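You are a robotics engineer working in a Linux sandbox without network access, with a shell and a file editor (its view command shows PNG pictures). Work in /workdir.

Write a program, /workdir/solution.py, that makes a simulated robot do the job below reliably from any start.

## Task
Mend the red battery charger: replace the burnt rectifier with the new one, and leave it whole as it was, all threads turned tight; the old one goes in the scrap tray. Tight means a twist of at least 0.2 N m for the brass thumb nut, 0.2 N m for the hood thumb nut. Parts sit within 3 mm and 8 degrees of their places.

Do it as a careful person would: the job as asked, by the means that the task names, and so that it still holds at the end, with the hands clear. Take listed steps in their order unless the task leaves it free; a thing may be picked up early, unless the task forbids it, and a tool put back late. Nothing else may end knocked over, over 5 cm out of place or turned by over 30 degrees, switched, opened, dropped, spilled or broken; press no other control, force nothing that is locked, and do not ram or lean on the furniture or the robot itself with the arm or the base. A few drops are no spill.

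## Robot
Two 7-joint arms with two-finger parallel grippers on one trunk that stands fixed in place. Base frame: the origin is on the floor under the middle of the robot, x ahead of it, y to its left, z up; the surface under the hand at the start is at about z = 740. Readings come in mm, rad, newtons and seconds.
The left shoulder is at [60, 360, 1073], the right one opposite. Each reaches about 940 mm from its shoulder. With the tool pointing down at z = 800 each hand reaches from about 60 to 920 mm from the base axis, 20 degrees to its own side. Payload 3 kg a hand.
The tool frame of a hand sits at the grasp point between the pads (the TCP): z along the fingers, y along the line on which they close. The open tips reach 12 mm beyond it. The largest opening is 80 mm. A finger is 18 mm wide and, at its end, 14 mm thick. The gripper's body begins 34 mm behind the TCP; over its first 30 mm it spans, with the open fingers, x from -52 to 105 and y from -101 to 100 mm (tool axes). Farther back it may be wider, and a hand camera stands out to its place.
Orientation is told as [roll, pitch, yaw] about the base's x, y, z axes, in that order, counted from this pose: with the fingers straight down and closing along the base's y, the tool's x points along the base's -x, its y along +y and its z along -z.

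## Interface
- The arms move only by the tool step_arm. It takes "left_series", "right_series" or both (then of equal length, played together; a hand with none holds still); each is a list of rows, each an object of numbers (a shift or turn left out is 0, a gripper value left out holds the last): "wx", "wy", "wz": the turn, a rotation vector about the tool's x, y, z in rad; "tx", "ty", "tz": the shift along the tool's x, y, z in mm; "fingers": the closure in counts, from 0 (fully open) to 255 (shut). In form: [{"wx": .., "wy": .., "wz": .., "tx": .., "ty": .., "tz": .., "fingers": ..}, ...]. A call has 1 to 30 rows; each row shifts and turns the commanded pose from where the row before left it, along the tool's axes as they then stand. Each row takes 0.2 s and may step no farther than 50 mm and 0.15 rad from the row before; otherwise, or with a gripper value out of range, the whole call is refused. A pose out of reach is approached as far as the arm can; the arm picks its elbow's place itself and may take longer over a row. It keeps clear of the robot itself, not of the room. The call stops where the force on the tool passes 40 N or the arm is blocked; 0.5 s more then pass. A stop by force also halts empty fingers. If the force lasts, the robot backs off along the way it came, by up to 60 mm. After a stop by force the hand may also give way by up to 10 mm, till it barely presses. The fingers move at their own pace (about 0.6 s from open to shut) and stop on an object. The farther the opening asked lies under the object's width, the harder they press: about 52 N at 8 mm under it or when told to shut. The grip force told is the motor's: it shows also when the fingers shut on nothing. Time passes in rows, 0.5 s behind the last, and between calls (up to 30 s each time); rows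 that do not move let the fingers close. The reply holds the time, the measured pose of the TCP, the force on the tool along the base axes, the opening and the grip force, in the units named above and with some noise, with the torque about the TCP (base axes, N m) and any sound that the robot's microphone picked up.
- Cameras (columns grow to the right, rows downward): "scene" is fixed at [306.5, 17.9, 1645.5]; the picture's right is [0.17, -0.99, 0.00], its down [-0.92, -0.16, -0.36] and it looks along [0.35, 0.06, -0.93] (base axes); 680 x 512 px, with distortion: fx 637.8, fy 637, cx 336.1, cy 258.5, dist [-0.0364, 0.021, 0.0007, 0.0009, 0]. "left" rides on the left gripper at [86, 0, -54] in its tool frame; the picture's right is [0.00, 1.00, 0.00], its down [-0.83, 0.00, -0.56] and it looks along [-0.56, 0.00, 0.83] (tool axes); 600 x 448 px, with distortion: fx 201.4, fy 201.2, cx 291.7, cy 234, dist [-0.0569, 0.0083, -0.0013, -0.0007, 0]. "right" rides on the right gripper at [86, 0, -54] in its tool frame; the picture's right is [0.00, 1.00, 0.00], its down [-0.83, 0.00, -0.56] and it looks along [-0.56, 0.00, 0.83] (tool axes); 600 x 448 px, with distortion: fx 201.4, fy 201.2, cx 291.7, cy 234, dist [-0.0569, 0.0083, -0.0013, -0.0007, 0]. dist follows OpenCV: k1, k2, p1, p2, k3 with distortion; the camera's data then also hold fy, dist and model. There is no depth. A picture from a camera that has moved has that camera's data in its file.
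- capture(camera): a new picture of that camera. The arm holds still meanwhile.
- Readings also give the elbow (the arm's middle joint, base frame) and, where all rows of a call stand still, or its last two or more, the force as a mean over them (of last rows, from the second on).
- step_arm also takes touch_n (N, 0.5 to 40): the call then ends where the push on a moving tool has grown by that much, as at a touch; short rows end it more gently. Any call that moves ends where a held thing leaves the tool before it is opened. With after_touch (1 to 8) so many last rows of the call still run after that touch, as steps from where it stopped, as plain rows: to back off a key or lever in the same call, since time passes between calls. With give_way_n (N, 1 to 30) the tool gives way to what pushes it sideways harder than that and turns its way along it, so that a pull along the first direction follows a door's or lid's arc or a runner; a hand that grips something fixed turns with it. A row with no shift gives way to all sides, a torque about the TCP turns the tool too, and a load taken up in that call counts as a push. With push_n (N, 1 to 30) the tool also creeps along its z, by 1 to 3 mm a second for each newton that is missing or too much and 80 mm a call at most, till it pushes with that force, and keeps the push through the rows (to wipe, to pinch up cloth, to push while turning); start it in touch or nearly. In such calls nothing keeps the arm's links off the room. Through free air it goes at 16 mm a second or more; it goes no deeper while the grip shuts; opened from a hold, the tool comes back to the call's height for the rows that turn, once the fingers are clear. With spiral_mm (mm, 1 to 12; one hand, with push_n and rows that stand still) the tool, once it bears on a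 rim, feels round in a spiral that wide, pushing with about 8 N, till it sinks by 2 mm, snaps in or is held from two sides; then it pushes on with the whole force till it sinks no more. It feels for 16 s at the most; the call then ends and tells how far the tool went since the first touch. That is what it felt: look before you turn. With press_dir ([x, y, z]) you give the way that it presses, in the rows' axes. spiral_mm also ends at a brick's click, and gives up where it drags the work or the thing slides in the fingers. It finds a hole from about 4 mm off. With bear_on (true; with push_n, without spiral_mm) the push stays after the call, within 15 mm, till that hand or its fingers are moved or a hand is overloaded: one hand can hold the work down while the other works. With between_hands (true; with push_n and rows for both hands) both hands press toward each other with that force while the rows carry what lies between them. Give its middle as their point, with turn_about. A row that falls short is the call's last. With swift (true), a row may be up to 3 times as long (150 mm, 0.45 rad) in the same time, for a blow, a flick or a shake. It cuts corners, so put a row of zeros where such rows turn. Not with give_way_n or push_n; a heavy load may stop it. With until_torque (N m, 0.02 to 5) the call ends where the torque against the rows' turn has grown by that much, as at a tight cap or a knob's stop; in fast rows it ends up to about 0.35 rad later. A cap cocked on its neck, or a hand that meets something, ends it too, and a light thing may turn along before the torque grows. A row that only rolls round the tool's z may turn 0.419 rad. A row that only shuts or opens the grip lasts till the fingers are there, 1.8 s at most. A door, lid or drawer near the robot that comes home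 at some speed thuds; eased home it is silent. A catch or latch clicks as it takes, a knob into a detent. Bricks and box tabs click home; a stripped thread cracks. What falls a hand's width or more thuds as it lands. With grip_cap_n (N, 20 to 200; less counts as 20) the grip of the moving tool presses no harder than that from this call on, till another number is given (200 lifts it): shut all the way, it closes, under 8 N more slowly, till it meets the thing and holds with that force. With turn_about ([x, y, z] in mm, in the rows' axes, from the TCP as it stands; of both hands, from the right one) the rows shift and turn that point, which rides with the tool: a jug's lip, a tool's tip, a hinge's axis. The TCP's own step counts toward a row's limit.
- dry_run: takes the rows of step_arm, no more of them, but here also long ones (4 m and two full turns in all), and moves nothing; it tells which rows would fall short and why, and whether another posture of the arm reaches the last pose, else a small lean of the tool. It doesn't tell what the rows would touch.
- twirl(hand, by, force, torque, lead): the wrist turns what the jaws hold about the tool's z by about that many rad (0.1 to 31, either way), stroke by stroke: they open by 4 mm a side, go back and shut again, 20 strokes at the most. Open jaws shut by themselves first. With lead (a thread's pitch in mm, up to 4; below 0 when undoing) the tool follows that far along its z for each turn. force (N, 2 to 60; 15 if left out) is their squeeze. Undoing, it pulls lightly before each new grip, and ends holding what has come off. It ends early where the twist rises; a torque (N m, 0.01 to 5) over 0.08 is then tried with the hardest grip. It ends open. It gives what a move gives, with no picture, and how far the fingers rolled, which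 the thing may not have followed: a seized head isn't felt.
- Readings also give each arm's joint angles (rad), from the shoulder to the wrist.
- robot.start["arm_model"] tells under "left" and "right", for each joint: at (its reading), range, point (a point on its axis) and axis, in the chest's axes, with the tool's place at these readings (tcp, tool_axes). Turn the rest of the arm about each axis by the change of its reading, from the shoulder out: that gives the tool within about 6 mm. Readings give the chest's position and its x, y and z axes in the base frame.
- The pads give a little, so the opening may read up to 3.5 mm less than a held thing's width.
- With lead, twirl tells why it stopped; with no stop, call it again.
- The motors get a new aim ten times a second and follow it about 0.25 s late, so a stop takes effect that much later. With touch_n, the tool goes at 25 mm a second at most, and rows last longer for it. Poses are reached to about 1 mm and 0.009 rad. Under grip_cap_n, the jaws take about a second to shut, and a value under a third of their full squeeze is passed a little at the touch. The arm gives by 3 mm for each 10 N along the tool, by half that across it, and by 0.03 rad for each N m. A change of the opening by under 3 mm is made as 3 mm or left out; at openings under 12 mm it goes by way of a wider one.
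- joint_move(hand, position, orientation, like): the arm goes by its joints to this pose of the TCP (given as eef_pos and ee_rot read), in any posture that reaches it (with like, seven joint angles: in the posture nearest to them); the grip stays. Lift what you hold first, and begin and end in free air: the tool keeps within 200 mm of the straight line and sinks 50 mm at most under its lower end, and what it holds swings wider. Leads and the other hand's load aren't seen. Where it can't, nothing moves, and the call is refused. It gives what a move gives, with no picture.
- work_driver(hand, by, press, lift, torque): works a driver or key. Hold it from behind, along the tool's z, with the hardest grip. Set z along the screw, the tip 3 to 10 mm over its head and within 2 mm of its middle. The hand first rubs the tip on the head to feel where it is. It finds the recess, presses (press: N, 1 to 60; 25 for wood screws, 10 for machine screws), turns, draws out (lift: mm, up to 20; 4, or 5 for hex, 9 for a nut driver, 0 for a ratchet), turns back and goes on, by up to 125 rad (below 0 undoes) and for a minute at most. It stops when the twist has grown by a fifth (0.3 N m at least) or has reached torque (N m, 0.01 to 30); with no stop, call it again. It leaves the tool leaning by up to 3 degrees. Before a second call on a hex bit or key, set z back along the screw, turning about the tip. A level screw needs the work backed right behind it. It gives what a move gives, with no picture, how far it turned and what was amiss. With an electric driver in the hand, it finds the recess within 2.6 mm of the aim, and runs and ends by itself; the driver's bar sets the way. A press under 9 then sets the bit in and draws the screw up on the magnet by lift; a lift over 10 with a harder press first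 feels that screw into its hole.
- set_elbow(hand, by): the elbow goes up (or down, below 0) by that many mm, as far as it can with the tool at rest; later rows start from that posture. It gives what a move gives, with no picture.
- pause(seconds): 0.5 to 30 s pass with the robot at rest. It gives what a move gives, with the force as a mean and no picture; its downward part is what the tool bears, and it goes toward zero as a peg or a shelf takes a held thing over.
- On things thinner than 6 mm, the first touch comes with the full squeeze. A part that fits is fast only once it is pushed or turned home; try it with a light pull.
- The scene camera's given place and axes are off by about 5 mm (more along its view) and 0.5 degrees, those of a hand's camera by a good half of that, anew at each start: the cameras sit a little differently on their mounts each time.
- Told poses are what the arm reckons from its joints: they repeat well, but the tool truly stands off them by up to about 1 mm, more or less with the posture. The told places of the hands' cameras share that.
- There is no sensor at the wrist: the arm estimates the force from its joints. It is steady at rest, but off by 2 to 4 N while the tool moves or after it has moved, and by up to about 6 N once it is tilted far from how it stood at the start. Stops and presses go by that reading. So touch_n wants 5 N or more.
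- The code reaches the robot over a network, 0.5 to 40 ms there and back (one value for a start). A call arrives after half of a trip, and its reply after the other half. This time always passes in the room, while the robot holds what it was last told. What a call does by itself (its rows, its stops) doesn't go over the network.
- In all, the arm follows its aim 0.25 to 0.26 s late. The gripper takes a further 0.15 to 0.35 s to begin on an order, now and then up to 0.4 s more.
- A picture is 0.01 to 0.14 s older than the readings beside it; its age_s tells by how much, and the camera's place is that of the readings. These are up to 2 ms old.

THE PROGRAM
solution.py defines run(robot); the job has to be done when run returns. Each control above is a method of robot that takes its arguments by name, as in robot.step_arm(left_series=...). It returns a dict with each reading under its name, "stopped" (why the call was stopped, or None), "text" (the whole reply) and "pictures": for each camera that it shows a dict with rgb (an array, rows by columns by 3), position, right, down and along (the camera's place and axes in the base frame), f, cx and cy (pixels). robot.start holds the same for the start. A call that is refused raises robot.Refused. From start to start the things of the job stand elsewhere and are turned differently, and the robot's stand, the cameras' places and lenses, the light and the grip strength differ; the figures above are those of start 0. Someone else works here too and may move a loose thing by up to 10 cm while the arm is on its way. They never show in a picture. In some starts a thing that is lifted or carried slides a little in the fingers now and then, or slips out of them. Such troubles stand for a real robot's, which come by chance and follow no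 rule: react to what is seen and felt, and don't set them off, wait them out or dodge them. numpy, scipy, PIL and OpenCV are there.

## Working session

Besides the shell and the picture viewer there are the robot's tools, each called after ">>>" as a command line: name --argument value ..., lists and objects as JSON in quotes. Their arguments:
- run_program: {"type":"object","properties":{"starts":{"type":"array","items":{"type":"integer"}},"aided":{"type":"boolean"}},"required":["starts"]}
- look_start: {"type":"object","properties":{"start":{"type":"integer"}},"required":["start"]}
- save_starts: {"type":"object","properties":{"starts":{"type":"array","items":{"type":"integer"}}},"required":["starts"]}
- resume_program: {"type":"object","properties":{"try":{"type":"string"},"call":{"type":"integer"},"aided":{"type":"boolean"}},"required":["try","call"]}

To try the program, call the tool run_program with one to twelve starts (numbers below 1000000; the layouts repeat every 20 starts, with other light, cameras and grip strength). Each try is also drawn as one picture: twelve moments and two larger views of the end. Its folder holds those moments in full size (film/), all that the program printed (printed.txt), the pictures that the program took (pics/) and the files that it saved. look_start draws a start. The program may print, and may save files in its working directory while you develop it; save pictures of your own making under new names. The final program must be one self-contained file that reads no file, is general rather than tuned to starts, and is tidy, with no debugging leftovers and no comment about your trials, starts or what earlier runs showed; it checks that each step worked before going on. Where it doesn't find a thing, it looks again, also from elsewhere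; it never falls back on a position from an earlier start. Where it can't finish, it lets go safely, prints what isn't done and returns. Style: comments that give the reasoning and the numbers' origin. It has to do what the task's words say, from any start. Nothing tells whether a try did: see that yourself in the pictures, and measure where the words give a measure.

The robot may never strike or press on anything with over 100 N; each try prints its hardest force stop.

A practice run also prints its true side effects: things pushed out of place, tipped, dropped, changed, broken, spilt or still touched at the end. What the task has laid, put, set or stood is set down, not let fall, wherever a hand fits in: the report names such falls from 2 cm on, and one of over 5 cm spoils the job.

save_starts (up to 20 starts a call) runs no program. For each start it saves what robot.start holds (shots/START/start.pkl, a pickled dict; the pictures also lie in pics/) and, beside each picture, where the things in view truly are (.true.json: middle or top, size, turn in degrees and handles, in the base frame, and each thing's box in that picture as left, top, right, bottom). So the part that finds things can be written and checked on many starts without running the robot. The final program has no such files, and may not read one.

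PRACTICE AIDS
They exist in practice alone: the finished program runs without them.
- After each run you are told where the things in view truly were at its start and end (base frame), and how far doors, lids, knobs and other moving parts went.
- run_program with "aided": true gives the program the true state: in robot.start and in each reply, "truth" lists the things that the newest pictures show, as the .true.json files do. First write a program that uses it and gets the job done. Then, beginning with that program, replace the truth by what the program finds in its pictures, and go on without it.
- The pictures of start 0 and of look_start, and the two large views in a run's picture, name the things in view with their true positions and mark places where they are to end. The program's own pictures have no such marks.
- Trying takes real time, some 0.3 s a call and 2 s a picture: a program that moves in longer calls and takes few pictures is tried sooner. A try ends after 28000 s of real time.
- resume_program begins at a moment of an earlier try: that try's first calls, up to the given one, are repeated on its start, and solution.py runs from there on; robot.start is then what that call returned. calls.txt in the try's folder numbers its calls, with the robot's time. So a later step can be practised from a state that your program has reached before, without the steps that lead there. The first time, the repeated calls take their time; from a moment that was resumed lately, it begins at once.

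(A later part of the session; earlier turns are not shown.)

```bash
cd /workdir; cat build.py dev/hook.py dev/lib.py mm.py
```

```text
import sys,glob,base64,pickle,argparse
ap=argparse.ArgumentParser(); ap.add_argument('--dev',action='store_true'); ap.add_argument('--ck'); ap.add_argument('--stop',type=int,default=-1); ap.add_argument('--extra'); a=ap.parse_args()
src=''.join(open(f).read() for f in sorted(glob.glob('/workdir/src/[a-z]_*.py')))
if a.dev or a.ck or a.extra:
    r=b''
    if a.ck:
        r=open(a.ck,'rb').read(); st=pickle.loads(r)
        if 'state' in st: st=st['state']; r=pickle.dumps(st)
        print('resume at call',st['_n'])
    src+='\nRESUME=%r\nSTOP_AT=%d\nEXTRA=None\n'%(base64.b64encode(r),a.stop)+open('/workdir/dev/hook.py').read()
    if a.extra: src+='\n'+open(a.extra).read()
compile(src,'s','exec'); open('/workdir/solution.py','w').write(src)


# ================= development hook
import pickle, base64, time, traceback
np.set_printoptions(precision=1, suppress=True, linewidth=200)
_S = dict(n=0, pic=0, t=0.0, last=None)
_LOG = open('log.txt', 'w')
def _log(*a):
    print('[%4d %6.1f]' % (_S['n'], _S['t']), *a, file=_LOG); _LOG.flush()
def _f(v):
    if isinstance(v, np.ndarray) and v.shape == (4, 4):
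        return '%s y%.1f t%.1f' % (v[:3, 3], np.degrees(yaw_of(v)), np.degrees(np.arccos(min(1, abs(v[2, 2])))))
    if isinstance(v, Part): return v.name
    if isinstance(v, Arm): return v.side
    if isinstance(v, View): return 'view'
    if isinstance(v, (tuple, list)): return '(' + ', '.join(_f(x) for x in v) + ')'
    if isinstance(v, float): return '%.2f' % v
    if callable(v): return getattr(v, '__name__', '?')
    return str(v)
_NAMES = ('nut', 'hood', 'chassis', 'board', 'rect', 'sink', 'tray')
def _truth(o):
    return ' | '.join('%s %s y%d t%d' % (x['name'].replace('thumb ', '').replace('charger ', '').replace(' rectifier', ''), '%d,%d,%d' % tuple(x['centre']), x['yaw'] + 90, x['tilt'])
                      for x in o.get('truth') or [] if any(k in x['name'] for k in _NAMES) and 'centre' in x)
class _Robot:
    def __init__(s, r): s.r = r; s.start = r.start; s.Refused = r.Refused
    def __getattr__(s, k):
        def call(**kw):
            o = getattr(s.r, k)(**kw); _S['n'] += 1; _S['t'] = o.get('t', _S['t']); _S['last'] = o
            ex = [l for l in o['text'].split('\n') if not l.startswith(('left_', 'right_', 'chest', 't:', 'stopped', 'stops so', 'truth')) and 'joints allow' not in l and l.strip()]
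            if k == 'step_arm':
                h = 'left' if 'left_series' in kw else 'right'; rows = kw[h + '_series']
                how = {a: b for a, b in kw.items() if 'series' not in a}
                _log('   .', h[0], len(rows), how or '', o[h + '_eef_pos'], o[h + '_ee_rot'], 'F', o[h + '_ft_force'], 'Tz', o[h + '_wrist_torque'][2], 'w', o[h + '_width'], 'j7', o[h + '_joint angles'][6], 'STOP ' + o['stopped'][:110] if o['stopped'] else '', ex or '')
            return o
        return call
_look = Arm.look
def _look2(self):
    v = _look(self); o = _S['last']; _S['pic'] += 1
    name = 'v%04d' % _S['n']
    pickle.dump(dict(pictures=o['pictures'], truth=o.get('truth'), p=self.tool[:3, 3], R=self.tool[:3, :3], w=self.width, mount=self.mount.copy(), state=_state(_S['job'])), open(name + '.pkl', 'wb'))
    _log('LOOK', name, _truth(o))
    return v
Arm.look = _look2
def _wrap(cls, name):
    fn = getattr(cls, name)
    def g(self, *a, **k):
        if name in _ENTER: _log('>', name, *[_f(x) for x in a])
        r = fn(self, *a, **k)
        extra = ''
        if name == 'find_charger': extra = _f(self.charger)
        if name == 'find_tray': extra = _f(self.tray)
        if name == 'check_grip': extra = _f(a[0].grip) + ' world ' + _f(self.arm.tool @ a[0].grip)
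        if name in ('feel_table', 'match_camera'): extra = 'table %.1f mount %s' % (self.table, self.arm.mount * [1, 1, 1, 1e3, 1e3, 1e3])
        if name not in _ENTER or r is not None: _log('<', name, *[_f(x) for x in a if isinstance(x, Part)], '=', _f(r), extra)
        return r
    g.__name__ = name
    setattr(cls, name, g)
_ENTER = ('bring', 'take', 'search', 'undo', 'tighten', 'mount', 'park', 'scrap', 'set_down')
for _n in _ENTER + ('find_charger', 'find_tray', 'check_grip', 'feel_table', 'match_camera', 'recognise', 'free_spot', 'snug', 'comes_along', 'measure', 'centre_on'):
    if hasattr(Job, _n): _wrap(Job, _n)
def _state(job):
    st = {k: v for k, v in vars(job).items() if isinstance(v, (np.ndarray, float, int, bool, np.floating, type(None)))}
    st['_arms'] = [{k: v for k, v in vars(a).items() if k not in ('robot', 'load')} for a in job.arms]
    st['_loads'] = [job.parts.index(a.load) if a.load else None for a in job.arms]
    st['_parts'] = [{k: v for k, v in vars(p).items() if k in ('pose', 'grip', 'seated', 'seat', 'strokes')} for p in job.parts]
    st['_arm'] = [job.arms.index(a) if a else None for a in (job.arm, job.worker)]
    st['_strokes'] = {job.parts.index(p): n for p, n in getattr(job, 'strokes', {}).items()}
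    st['_n'] = _S['n']
    return st
def _restore(job, st):
    for k, v in st.items():
        if k[0] != '_': setattr(job, k, v)
    for a, d, l in zip(job.arms, st['_arms'], st['_loads']): vars(a).update(d); a.load = None if l is None else job.parts[l]
    for p, d in zip(job.parts, st['_parts']): vars(p).update(d)
    job.arm, job.worker = [None if i is None else job.arms[i] for i in st['_arm']]
    job.strokes = {job.parts[i]: n for i, n in st['_strokes'].items()}
_steps = Job.steps
def _steps2(self):
    def w(action):
        def g(*a):
            pickle.dump(_state(self), open('ck%02d.pkl' % self.done, 'wb')); _log('=== STEP', self.done)
            if self.done == STOP_AT: raise Stuck('dev stop')
            return action(*a)
        return g
    return [(n, w(a), *t) for n, a, *t in _steps(self)]
Job.steps = _steps2
_init = Job.__init__
def _init2(self, robot):
    if RESUME:
        st = pickle.loads(base64.b64decode(RESUME)); _S['n'] = st['_n']
        fake = {'arm_model': {s: {'point': [[60, y, 0]]} for s, y in (('left', 360), ('right', -360))}}
        for s in ('left', 'right'): fake.update({s + '_ee_rot': [0, 0, 0], s + '_eef_pos': [0, 0, 0], s + '_width': 80, s + '_wrist_torque': [0, 0, 0], s + '_ft_force': [0, 0, 0]})
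        robot.start = fake
    _init(self, robot); _S['job'] = self
    if RESUME: _restore(self, st)
    if EXTRA: EXTRA(self)
Job.__init__ = _init2
_run = run
def run(robot):
    t0 = time.time()
    import builtins
    global print
    def print(*a, **k):
        if 'file' in k: return builtins.print(*a, **k)
        _log('PRINT', *a)
        if not str(a[0]).startswith('done'): builtins.print(*a, **k)
    try: _run(_Robot(robot))
    except Exception: _log(traceback.format_exc()); builtins.print(traceback.format_exc()[-900:])
    print('steps done', _S['job'].done, 'real %.0f s' % (time.time() - t0))
import sys,pickle,glob,os
_src=''.join(open(f).read() for f in sorted(glob.glob('/workdir/src/[a-y]_*.py')))
exec(compile(_src,'/workdir/tmp/all.py','exec'))
open('/workdir/tmp/all.py','w').write(_src)
np.set_printoptions(precision=2,suppress=True,linewidth=170)
def lv(f,mount=np.zeros(6)):
    o=pickle.load(open(f,'rb')); k,p=list(o['pictures'].items())[0]
    v=View(p,None if k=='scene' else pose(o['p'],o['R']),o.get('w',80),mount); v.o=o; v.raw=p['rgb']; v.name=os.path.basename(f)[:-4]; return v
def tr(v,name): return [(np.array(t['centre']),t['yaw'],t['tilt']) for t in v.o.get('truth') or [] if name in t['name'] and 'centre' in t]
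def draw(v,models=(),sc=2,box=None,g=0.8):
    h,w=v.raw.shape[:2]; x0,y0,x1,y1=box or (0,0,w,h)
    im=cv2.resize((255*(v.raw[y0:y1,x0:x1,::-1]/255.)**g).astype(np.uint8),None,fx=sc,fy=sc,interpolation=cv2.INTER_CUBIC)
    for m in models:
        m=m[v.facing(m)&v.shows(m[:,:3])]
        for u in (v.project(m[:,:3])-[x0,y0]+.5)*sc-.5: cv2.circle(im,tuple(np.round(u*16).astype(int).tolist()),16,(255,255,0),-1,cv2.LINE_AA,4)
    cv2.putText(im,v.name,(4,16),0,.55,(0,255,255),1); return im
def around(v,p,r=60):
    u=v.project(np.array(p,float)).astype(int); h,w=v.raw.shape[:2]; x=int(np.clip(u[0]-r,0,w-2*r)); y=int(np.clip(u[1]-r,0,h-2*r)); return (x,y,x+2*r,y+2*r)
def mont(ims,cols,out='/workdir/tmp/a.png'):
    h=max(i.shape[0] for i in ims); w=max(i.shape[1] for i in ims)
    ims=[cv2.copyMakeBorder(i,0,h-i.shape[0],0,w-i.shape[1],0) for i in ims]
    while len(ims)%cols: ims.append(np.zeros_like(ims[0]))
    cv2.imwrite(out,np.vstack([np.hstack(ims[i:i+cols]) for i in range(0,len(ims),cols)]))
import sys,cv2,numpy as np,pickle
# usage: mm.py out cols scale [x0,y0,x1,y1] files...
out,cols,sc=sys.argv[1],int(sys.argv[2]),float(sys.argv[3]); a=sys.argv[4:]
crop=None
if ',' in a[0]: crop=list(map(int,a[0].split(','))); a=a[1:]
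ims=[]
for f in a:
    if f.endswith('.pkl'):
        im=list(pickle.load(open(f,'rb'))['pictures'].values())[0]['rgb'][:,:,::-1].copy()
    else: im=cv2.imread(f)
    if crop: im=im[crop[1]:crop[3],crop[0]:crop[2]]
    im=cv2.resize(im,None,fx=sc,fy=sc,interpolation=cv2.INTER_CUBIC if sc>1 else cv2.INTER_AREA)
    cv2.putText(im,f.split('/')[-1][:-4],(4,16),0,.55,(0,255,255),1)
    ims.append(im)
h=max(i.shape[0] for i in ims); w=max(i.shape[1] for i in ims)
ims=[cv2.copyMakeBorder(i,0,h-i.shape[0],0,w-i.shape[1],0) for i in ims]
while len(ims)%cols: ims.append(np.zeros_like(ims[0]))
cv2.imwrite(out,np.vstack([np.hstack(ims[i:i+cols]) for i in range(0,len(ims),cols)]))
```

```bash
cd /workdir; sed -n 280,312p src/g_job.py; python build.py --dev
```

```text
    def recognise(self, part, views, T, within):
        """The part's pose near T if it stands upright there, and how sure that is."""
        T = flat(T[:3, 3], yaw_of(T))
        yaws = np.arange(-0.2, 0.21, 0.1 if part.ways == 4 else 0.025) if part.ways else (0,)
        T, score = snap(views, part.model, T, within, yaws)
        if part.ways == 4:
            T = max((T @ flat((0, 0, 0), k * PI / 2) for k in range(4)),
                    key=lambda T: share(views, 'red', T, DOT + grid((-1, 1), (-1, 1), (0,))))
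            T, score = fit(views, part.model, T, [2, 2, 0, 0, 0, 0.05])
        face = grid(*[np.array([-0.25, 0.25]) * s for s in part.size], (part.top,))
        return T, score * (0.4 + 0.6 * ramp(share(views, part.colour, T, face), 0.15, 0.6))

    def search(self, part, near):
        """Look for a part that isn't where it was, from farther off and from several sides."""
        for height, yaw in ((230, 0), (230, -PI / 2), (230, PI / 2), (300, 0)):
            views = [self.view_of(near, height, yaw, back) for back in (60, -10)]
            fits = []
            for floor in {round(z) for z in self.heights(near + grid(*[np.arange(-150, 151, 10)] * 2, (0,)), part)}:
                z = floor - part.foot
                for T in spots(views, part.colour, part.size, z + part.top, near, 200, 3):
                    T = T @ pose((0, 0, -part.top))
                    if abs(self.heights(T[None, :3, 3], part)[0] - floor) < 1 and not self.taken(part, T):
                        fits.append(self.recognise(part, views, T, 6))
            T, score = max(fits, key=lambda f: f[1], default=(None, 0))
            if score > 0.4:
                part.pose, part.seated = T, False
                return
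        raise Stuck(f'the {part.name} was not found')

    def taken(self, part, T):
        return any(p is not part and p.pose is not None and norm(p.pose[:3, 3] - T[:3, 3]) < 12 for p in self.parts)
```

>>> run_program --starts '[27]' --aided true

```text
start 27: the program ran to its end; ended at 659 s after 384 calls; force stops 0; side effects: none; picture: runs/018_start27/film.png
truly, at the start (base frame, mm): new rectifier middle [673.0, -165.0, 762.0], turned -90.0 degrees; charger hood middle [623.0, 20.0, 816.0], turned -90.0 degrees; hood thumb nut middle [581.0, 90.0, 846.0], turned -90.0 degrees; hood thumb nut middle [665.0, -50.0, 846.0], turned -90.0 degrees; scrap top [571.0, -165.0, 753.0], turned -90.0 degrees; lead plate pack middle [588.0, -308.0, 803.0], turned -90.0 degrees; lead plate pack middle [588.0, -370.0, 803.0], turned -90.0 degrees; lead plate pack middle [708.0, -308.0, 803.0], turned -90.0 degrees; lead plate pack middle [708.0, -370.0, 803.0], turned -90.0 degrees; lead plate pack middle [588.0, -432.0, 803.0], turned -90.0 degrees; scrap tray middle [571.0, -165.0, 759.0], turned -90.0 degrees; plate stand middle [648.0, -370.0, 751.0], turned -90.0 degrees; charger chassis middle [617.0, 20.0, 801.0], turned -90.0 degrees; lead plate pack middle [708.0, -432.0, 803.0], turned -90.0 degrees; repair board middle [623.0, 0.0, 750.0], turned -90.0 degrees; folded blue t-shirt middle [691.0, 428.0, 769.0], turned -89.0 degrees
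truly, at the end (base frame, mm): new rectifier middle [622.0, -14.0, 790.0], turned -90.0 degrees; charger hood middle [624.0, 20.0, 816.0], turned -90.0 degrees; hood thumb nut middle [460.0, 89.0, 752.0], turned 180.0 degrees; hood thumb nut middle [463.0, -92.0, 747.0], turned -12.0 degrees; burnt rectifier middle [570.0, -163.0, 763.0], turned -90.0 degrees; scrap top [571.0, -164.0, 753.0], turned -90.0 degrees; charger chassis middle [616.0, 21.0, 801.0], turned -91.0 degrees; repair board middle [623.0, 1.0, 750.0], turned -90.0 degrees; scrap tray middle [571.0, -164.0, 759.0], turned -90.0 degrees; folded blue t-shirt middle [691.0, 428.0, 769.0], turned -89.0 degrees; folded blue t-shirt middle [699.0, 431.0, 749.0], turned -91.0 degrees
stopped: the hood nut was not found
not done: put on a hood nut; tighten that nut; put on a hood nut; tighten that nut
steps done 16 real 954 s
```

```bash
cd /workdir; grep -v '   \. [rl] ' runs/018_start27/log.txt | cut -c1-260 | sed -n '25,260p'
```

```text
[  57  109.5] < comes_along = False 
[  60  117.1] < comes_along = False 
[  63  124.6] < comes_along = True 
[  63  124.6] PRINT done: undo a hood nut
[  63  124.6] === STEP 2
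[  63  124.6] > bring hood nut park
[  63  124.6] > park hood nut
[  63  124.6] < free_spot hood nut = [463.1  90.7 754.9] y-35.4 t0.0 
[  63  124.6] > set_down hood nut [463.1  90.7 754.9] y-35.4 t0.0
[  70  139.4] < park hood nut = True 
[  70  139.4] PRINT done: lay that nut aside
[  70  139.4] === STEP 3
[  70  139.4] > undo hood nut
[  73  142.4] LOOK v0073 new 673,-165,762 y0 t0 | hood 623,21,816 y0 t0 | hood nut 463,91,747 y-12 t0 | hood nut 664,-50,846 y0 t0 | chassis 617,21,801 y0 t0 | repair board 623,0,750 y0 t0 | scrap tray 571,-165,759 y0 t0
[  73  142.4] < find_charger = True [623.1  21.1 740.6] y-0.2 t0.0
[  73  142.4] < recognise hood nut = ([664.5 -49.2 846.6] y-0.2 t0.0, 0.64) 
[  75  145.1] < centre_on hood nut = [664.5 -49.2 853.9] y-35.5 t0.0 
[  92  193.7] < comes_along = False 
[  95  201.4] < comes_along = False 
[  98  209.5] < comes_along = False 
[ 101  217.2] < comes_along = False 
[ 104  224.8] < comes_along = False 
[ 107  232.8] < comes_along = True 
[ 107  232.8] PRINT done: undo a hood nut
[ 107  232.8] === STEP 4
[ 107  232.8] > bring hood nut park
[ 107  232.8] > park hood nut
[ 107  232.8] < free_spot hood nut = [463.1 -89.4 754.9] y54.5 t0.0 
[ 107  232.8] > set_down hood nut [463.1 -89.4 754.9] y54.5 t0.0
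[ 114  245.4] < park hood nut = True 
[ 114  245.4] PRINT done: lay that nut aside
[ 114  245.4] === STEP 5
[ 114  245.4] > bring hood park
[ 114  245.4] > take hood False
[ 117  248.6] LOOK v0117 new 673,-165,762 y0 t0 | hood 623,21,816 y0 t0 | hood nut 463,91,747 y-12 t0 | hood nut 463,-90,747 y77 t0 | chassis 617,21,801 y0 t0 | repair board 623,0,750 y0 t0 | scrap tray 571,-165,759 y0 t0
[ 117  248.6] < find_charger = True [622.9  21.  740.6] y-0.3 t0.0
[ 117  248.6] < recognise hood = ([622.9  21.  839.6] y-0.3 t0.0, 0.73) 
[ 121  253.9] > park hood
[ 121  253.9] < free_spot hood = [423.1  10.3 849.7] y89.8 t0.0 
[ 121  253.9] > set_down hood [423.1  10.3 849.7] y89.8 t0.0
[ 129  267.9] < park hood = True 
[ 129  267.9] PRINT done: lift off the hood
[ 129  267.9] === STEP 6
[ 132  270.4] LOOK v0132 new 673,-165,762 y0 t0 | heat sink 623,-15,810 y0 t0 | hood 423,11,797 y0 t0 | brass nut 623,-15,827 y0 t0 | hood nut 460,89,752 y270 t90 | hood nut 463,-92,747 y78 t0 | burnt 623,-15,790 y0 t0 | chassis 617,21,801 y0 t0 | repair board
[ 132  270.4] < find_charger = True [622.6  22.2 740.6] y-0.3 t0.0
[ 132  270.4] < recognise brass nut = ([622.6 -14.3 827.6] y-0.3 t0.0, 0.66) 
[ 132  270.4] < recognise brass nut = ([622.5  54.3 827.6] y179.7 t0.0, 0.07) 
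[ 132  270.4] PRINT done: look inside
[ 132  270.4] === STEP 7
[ 132  270.4] > undo brass nut
[ 136  274.3] LOOK v0136 new 673,-165,762 y0 t0 | heat sink 623,-15,810 y0 t0 | hood 423,11,797 y0 t0 | brass nut 623,-15,827 y0 t0 | hood nut 460,89,752 y270 t90 | hood nut 463,-92,747 y78 t0 | burnt 623,-15,790 y0 t0 | chassis 617,21,801 y0 t0 | repair board
[ 136  274.3] < find_charger = True [622.4  21.3 740.6] y-0.2 t0.0
[ 136  274.3] < recognise brass nut = ([622.1 -14.7 827.6] y-0.2 t0.0, 0.69) 
[ 142  279.8] < centre_on brass nut = [622.1 -14.7 835.1] y-6.1 t0.0 
[ 159  330.3] < comes_along = False 
[ 162  337.8] < comes_along = False 
[ 165  345.6] < comes_along = False 
[ 168  353.1] < comes_along = False 
[ 171  360.8] < comes_along = False 
[ 174  368.3] < comes_along = True 
[ 174  368.3] PRINT done: undo the brass nut
[ 174  368.3] === STEP 8
[ 174  368.3] > bring brass nut park
[ 174  368.3] > park brass nut
[ 174  368.3] < free_spot brass nut = [ 463.1 -149.4  755.1] y83.9 t0.0 
[ 174  368.3] > set_down brass nut [ 463.1 -149.4  755.1] y83.9 t0.0
[ 181  381.1] < park brass nut = True 
[ 181  381.1] PRINT done: lay the brass nut aside
[ 181  381.1] === STEP 9
[ 181  381.1] > bring heat sink park
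[ 181  381.1] > take heat sink False
[ 185  385.1] LOOK v0185 new 673,-164,762 y0 t0 | heat sink 622,-15,810 y0 t0 | hood 423,11,797 y0 t0 | brass nut 463,-148,747 y107 t0 | hood nut 460,89,752 y270 t90 | hood nut 463,-92,747 y78 t0 | burnt 622,-15,790 y0 t0 | chassis 616,21,801 y0 t0 | repair bo
[ 185  385.1] < find_charger = True [622.2  21.7 740.6] y-0.3 t0.0
[ 185  385.1] < recognise heat sink = ([621.9 -14.  811.1] y-0.3 t0.0, 0.42) 
[ 192  392.4] > park heat sink
[ 192  392.4] < free_spot heat sink = [ 473.1 -208.8  761.6] y89.9 t0.0 
[ 192  392.4] > set_down heat sink [ 473.1 -208.8  761.6] y89.9 t0.0
[ 199  404.1] < park heat sink = True 
[ 199  404.1] PRINT done: take off the heat sink
[ 199  404.1] === STEP 10
[ 199  404.1] > bring burnt rectifier scrap
[ 199  404.1] > take burnt rectifier False
[ 203  408.6] LOOK v0203 new 673,-164,762 y0 t0 | hood 423,11,797 y0 t0 | brass nut 463,-148,747 y107 t0 | hood nut 460,89,752 y270 t90 | hood nut 463,-92,747 y78 t0 | burnt 622,-15,790 y0 t0 | chassis 616,21,801 y0 t0 | repair board 623,1,750 y0 t0 | scrap tr
[ 203  408.6] < find_charger = True [622.1  21.8 740.6] y-0.3 t0.0
[ 203  408.6] < recognise burnt rectifier = ([621.7 -14.9 795.6] y-0.4 t0.0, 0.57) 
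[ 210  416.2] > scrap burnt rectifier
[ 215  421.3] LOOK v0215 new 673,-164,762 y0 t0 | heat sink 473,-209,749 y0 t0 | hood 423,11,797 y0 t0 | brass nut 463,-148,747 y107 t0 | hood nut 460,89,752 y270 t90 | hood nut 463,-92,747 y78 t0 | burnt 570,-163,838 y0 t0 | scrap tray 571,-164,759 y0 t0 | re
[ 215  421.3] < find_tray = True [ 569.6 -163.4  769.6] y0.2 t0.0
[ 215  421.3] > set_down burnt rectifier [ 571.1 -164.4  778.1] y89.8 t0.0
[ 220  428.7] < scrap burnt rectifier = True 
[ 220  428.7] PRINT done: scrap the burnt rectifier
[ 220  428.7] === STEP 11
[ 220  428.7] > bring new rectifier mount
[ 220  428.7] > take new rectifier True
[ 224  432.9] LOOK v0224 new 673,-164,762 y0 t0 | heat sink 473,-209,749 y0 t0 | hood 423,11,797 y0 t0 | brass nut 463,-148,747 y107 t0 | hood nut 460,89,752 y270 t90 | hood nut 463,-92,747 y78 t0 | burnt 570,-163,763 y0 t0 | scrap tray 571,-164,759 y0 t0 | re
[ 224  432.9] < find_charger = True [626.8  22.6 740.6] y-1.5 t0.0
[ 224  432.9] < recognise new rectifier = ([ 672.6 -163.9  767.6] y0.3 t0.0, 0.79) 
[ 229  438.6] > mount new rectifier
[ 234  443.4] LOOK v0234 new 627,-13,857 y-2 t0 | hood 423,11,797 y0 t0 | brass nut 463,-148,747 y107 t0 | hood nut 460,89,752 y270 t90 | hood nut 463,-92,747 y78 t0 | burnt 570,-163,763 y0 t0 | chassis 616,21,801 y0 t0 | repair board 623,1,750 y0 t0 | scrap t
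[ 234  443.4] < find_charger = True [622.2  21.7 740.6] y-0.4 t0.0
[ 234  443.4] < check_grip new rectifier = 0.04 [-0.8  0.2  9.3] y90.4 t2.2 world [627.2 -12.8 861.9] y-1.8 t2.1
[ 242  452.6] LOOK v0242 new 622,-14,790 y0 t0 | hood 423,11,797 y0 t0 | brass nut 463,-148,747 y107 t0 | hood nut 460,89,752 y270 t90 | hood nut 463,-92,747 y78 t0 | chassis 616,21,801 y0 t0 | repair board 623,1,750 y0 t0 | scrap tray 571,-164,759 y0 t0
[ 242  452.6] < recognise new rectifier = ([621.7 -14.1 795.6] y-0.1 t0.0, 0.69) 
[ 242  452.6] < mount new rectifier = True 
[ 242  452.6] PRINT done: plug in the new rectifier
[ 242  452.6] === STEP 12
[ 242  452.6] > bring heat sink mount
[ 242  452.6] > take heat sink True
[ 246  457.8] LOOK v0246 new 622,-14,790 y0 t0 | heat sink 473,-209,749 y0 t0 | hood 423,11,797 y0 t0 | brass nut 463,-148,747 y107 t0 | hood nut 460,89,752 y270 t90 | hood nut 463,-92,747 y78 t0 | burnt 570,-163,763 y0 t0 | scrap tray 571,-164,759 y0 t0 | rep
[ 246  457.8] < recognise heat sink = ([ 472.8 -209.1  750.1] y-0.3 t0.0, 0.56) 
[ 253  465.1] > mount heat sink
[ 258  471.3] LOOK v0258 new 622,-14,790 y0 t0 | heat sink 622,-14,868 y0 t0 | hood 423,11,797 y0 t0 | brass nut 463,-148,747 y107 t0 | hood nut 460,89,752 y270 t90 | hood nut 463,-92,747 y78 t0 | burnt 570,-163,763 y0 t0 | chassis 616,21,801 y0 t0 | repair bo
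[ 258  471.3] < find_charger = True [622.1  21.7 740.6] y-0.4 t0.0
[ 258  471.3] < check_grip heat sink = 0.02 [-0.2  0.2 12.5] y90.0 t1.4 world [621.7 -14.4 868. ] y-0.2 t1.4
[ 267  481.4] LOOK v0267 new 622,-14,790 y0 t0 | heat sink 622,-14,810 y-1 t0 | hood 423,11,797 y0 t0 | brass nut 463,-148,747 y107 t0 | hood nut 460,89,752 y270 t90 | hood nut 463,-92,747 y78 t0 | burnt 570,-163,763 y0 t0 | chassis 616,21,801 y0 t0 | repair b
[ 267  481.4] < recognise heat sink = ([621.6 -13.6 811.1] y-0.7 t0.0, 0.53) 
[ 267  481.4] < mount heat sink = True 
[ 267  481.4] PRINT done: put back the heat sink
[ 267  481.4] === STEP 13
[ 267  481.4] > bring brass nut mount
[ 267  481.4] > take brass nut True
[ 271  486.5] LOOK v0271 new 622,-14,790 y0 t0 | heat sink 622,-14,810 y-1 t0 | hood 423,11,797 y0 t0 | brass nut 463,-148,747 y107 t0 | hood nut 460,89,752 y270 t90 | hood nut 463,-92,747 y78 t0 | burnt 570,-163,763 y0 t0 | scrap tray 571,-164,759 y0 t0 | rep
[ 271  486.5] < recognise brass nut = ([ 463.2 -148.9  747.6] y84.2 t0.0, 0.79) 
[ 275  491.0] > mount brass nut
[ 280  496.9] LOOK v0280 new 622,-14,790 y0 t0 | heat sink 622,-14,810 y-1 t0 | hood 423,11,797 y0 t0 | brass nut 621,-14,863 y167 t0 | hood nut 460,89,752 y270 t90 | hood nut 463,-92,747 y78 t0 | burnt 570,-163,763 y0 t0 | chassis 616,21,801 y0 t0 | repair bo
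[ 280  496.9] < find_charger = True [622.6  20.9 740.6] y-0.2 t0.0
[ 280  496.9] < check_grip brass nut = 0.01 [-0.4  0.2  7.4] y29.9 t0.7 world [621.2 -14.7 863.6] y144.0 t0.7
[ 289  505.0] LOOK v0289 new 622,-14,790 y0 t0 | heat sink 622,-14,810 y-1 t0 | hood 423,11,797 y0 t0 | brass nut 622,-15,832 y167 t0 | hood nut 460,89,752 y270 t90 | hood nut 463,-92,747 y78 t0 | burnt 570,-163,763 y0 t0 | chassis 616,21,801 y0 t0 | repair bo
[ 289  505.0] < recognise brass nut = ([622.8 -15.  832.6] y144.0 t0.0, 0.75) 
[ 289  505.0] < mount brass nut = True 
[ 289  505.0] PRINT done: put on the brass nut
[ 289  505.0] === STEP 14
[ 289  505.0] > tighten brass nut
[ 292  506.4] LOOK v0292 new 622,-14,790 y0 t0 | heat sink 622,-14,810 y-1 t0 | hood 423,11,797 y0 t0 | brass nut 622,-15,832 y167 t0 | hood nut 460,89,752 y270 t90 | hood nut 463,-92,747 y78 t0 | burnt 570,-163,763 y0 t0 | chassis 616,21,801 y0 t0 | repair bo
[ 292  506.4] < find_charger = True [622.5  20.8 740.6] y-0.3 t0.0
[ 292  506.4] < recognise brass nut = ([622.6 -14.9 832.6] y-0.3 t0.0, 0.76) 
[ 295  509.9] < centre_on brass nut = [622.6 -14.9 835.1] y173.8 t0.0 
[ 300  515.3] < comes_along = False 
[ 307  530.9] < snug = False 
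[ 335  605.0] < snug = True 
[ 337  607.5] PRINT done: tighten the brass nut
[ 337  607.5] === STEP 15
[ 337  607.5] > bring hood mount
[ 337  607.5] > take hood True
[ 340  610.0] LOOK v0340 new 622,-14,790 y0 t0 | heat sink 622,-14,810 y-1 t0 | hood 423,11,797 y0 t0 | brass nut 622,-15,827 y140 t0 | hood nut 460,89,752 y270 t90 | hood nut 463,-92,747 y78 t0 | chassis 616,21,801 y-1 t0 | repair board 623,1,750 y0 t0 | scra
[ 340  610.0] < recognise hood = ([423.4  11.4 820.6] y-0.1 t0.0, 0.77) 
[ 346  616.9] > mount hood
[ 350  621.4] LOOK v0350 new 622,-14,790 y0 t0 | hood 623,20,922 y0 t0 | hood nut 460,89,752 y270 t90 | hood nut 463,-92,747 y78 t0 | burnt 570,-163,763 y0 t0 | chassis 616,21,801 y-1 t0 | repair board 623,1,750 y0 t0 | scrap tray 571,-164,759 y0 t0
[ 350  621.4] < check_grip hood = 0.00 [ 0.4  0.4 29.4] y89.9 t0.3 world [622.4  19.9 945.1] y-0.0 t0.1
[ 359  633.5] LOOK v0359 new 622,-14,790 y0 t0 | hood 624,20,816 y0 t0 | hood nut 460,89,752 y270 t90 | hood nut 463,-92,747 y78 t0 | chassis 616,21,801 y-1 t0 | repair board 623,1,750 y0 t0 | scrap tray 571,-164,759 y0 t0
[ 359  633.5] < recognise hood = ([623.5  20.3 839.6] y-0.1 t0.0, 0.71) 
[ 359  633.5] < mount hood = True 
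[ 359  633.5] PRINT done: put back the hood
[ 359  633.5] === STEP 16
[ 359  633.5] > bring hood nut mount
[ 359  633.5] > take hood nut True
[ 363  639.3] LOOK v0363 new 622,-14,790 y0 t0 | hood 624,20,816 y0 t0 | hood nut 460,89,752 y270 t90 | hood nut 463,-92,747 y78 t0 | chassis 616,21,801 y-1 t0 | repair board 623,1,750 y0 t0 | scrap tray 571,-164,759 y0 t0
[ 363  639.3] < recognise hood nut = ([461.8  88.6 747.6] y-35.7 t0.0, 0.21) 
[ 363  639.3] > search hood nut [463.4  90.9 747.6]
[ 366  642.8] LOOK v0366 new 622,-14,790 y0 t0 | hood 624,20,816 y0 t0 | hood nut 460,89,752 y270 t90 | hood nut 463,-92,747 y78 t0 | burnt 570,-163,763 y0 t0 | chassis 616,21,801 y-1 t0 | repair board 623,1,750 y0 t0 | scrap tray 571,-164,759 y0 t0
[ 368  643.9] LOOK v0368 new 622,-14,790 y0 t0 | hood 624,20,816 y0 t0 | hood nut 460,89,752 y270 t90 | hood nut 463,-92,747 y78 t0 | burnt 570,-163,763 y0 t0 | chassis 616,21,801 y-1 t0 | repair board 623,1,750 y0 t0 | scrap tray 571,-164,759 y0 t0
[ 368  643.9] < recognise hood nut = ([459.1  94.4 748. ] y-0.0 t0.0, 0.21) 
[ 371  648.3] LOOK v0371 new 622,-14,790 y0 t0 | hood 624,20,816 y0 t0 | hood nut 460,89,752 y270 t90 | hood nut 463,-92,747 y78 t0 | burnt 570,-163,763 y0 t0 | chassis 616,21,801 y-1 t0 | repair board 623,1,750 y0 t0 | scrap tray 571,-164,759 y0 t0
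[ 373  649.2] LOOK v0373 new 622,-14,790 y0 t0 | hood 624,20,816 y0 t0 | hood nut 460,89,752 y270 t90 | hood nut 463,-92,747 y78 t0 | burnt 570,-163,763 y0 t0 | chassis 616,21,801 y-1 t0 | repair board 623,1,750 y0 t0 | scrap tray 571,-164,759 y0 t0
[ 373  649.2] < recognise hood nut = ([459.5  93.  748. ] y-0.0 t0.0, 0.32) 
[ 376  652.8] LOOK v0376 new 622,-14,790 y0 t0 | hood 624,20,816 y0 t0 | hood nut 460,89,752 y270 t90 | hood nut 463,-92,747 y78 t0 | chassis 616,21,801 y-1 t0 | repair board 623,1,750 y0 t0 | scrap tray 571,-164,759 y0 t0
[ 378  653.8] LOOK v0378 new 622,-14,790 y0 t0 | hood 624,20,816 y0 t0 | hood nut 460,89,752 y270 t90 | hood nut 463,-92,747 y78 t0 | chassis 616,21,801 y-1 t0 | repair board 623,1,750 y0 t0 | scrap tray 571,-164,759 y0 t0
[ 378  653.8] < recognise hood nut = ([460.   92.7 748. ] y-0.0 t0.0, 0.32) 
[ 378  653.8] < recognise hood nut = ([537.9 284.1 748. ] y-0.0 t0.0, 0.20) 
[ 378  653.8] < recognise hood nut = ([637.9  58.7 847. ] y-0.0 t0.0, 0.15) 
[ 382  657.9] LOOK v0382 new 622,-14,790 y0 t0 | hood 624,20,816 y0 t0 | hood nut 460,89,752 y270 t90 | hood nut 463,-92,747 y78 t0 | burnt 570,-163,763 y0 t0 | chassis 616,21,801 y-1 t0 | repair board 623,1,750 y0 t0 | scrap tray 571,-164,759 y0 t0
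[ 384  658.8] LOOK v0384 new 622,-14,790 y0 t0 | hood 624,20,816 y0 t0 | hood nut 460,89,752 y270 t90 | hood nut 463,-92,747 y78 t0 | burnt 570,-163,763 y0 t0 | chassis 616,21,801 y-1 t0 | repair board 623,1,750 y0 t0 | scrap tray 571,-164,759 y0 t0
[ 384  658.8] < recognise hood nut = ([459.2  94.  748. ] y-0.0 t0.0, 0.25) 
[ 384  658.8] PRINT stopped: the hood nut was not found
[ 384  658.8] PRINT not done: put on a hood nut; tighten that nut; put on a hood nut; tighten that nut
[ 384  658.8] PRINT steps done 16 real 954 s
```

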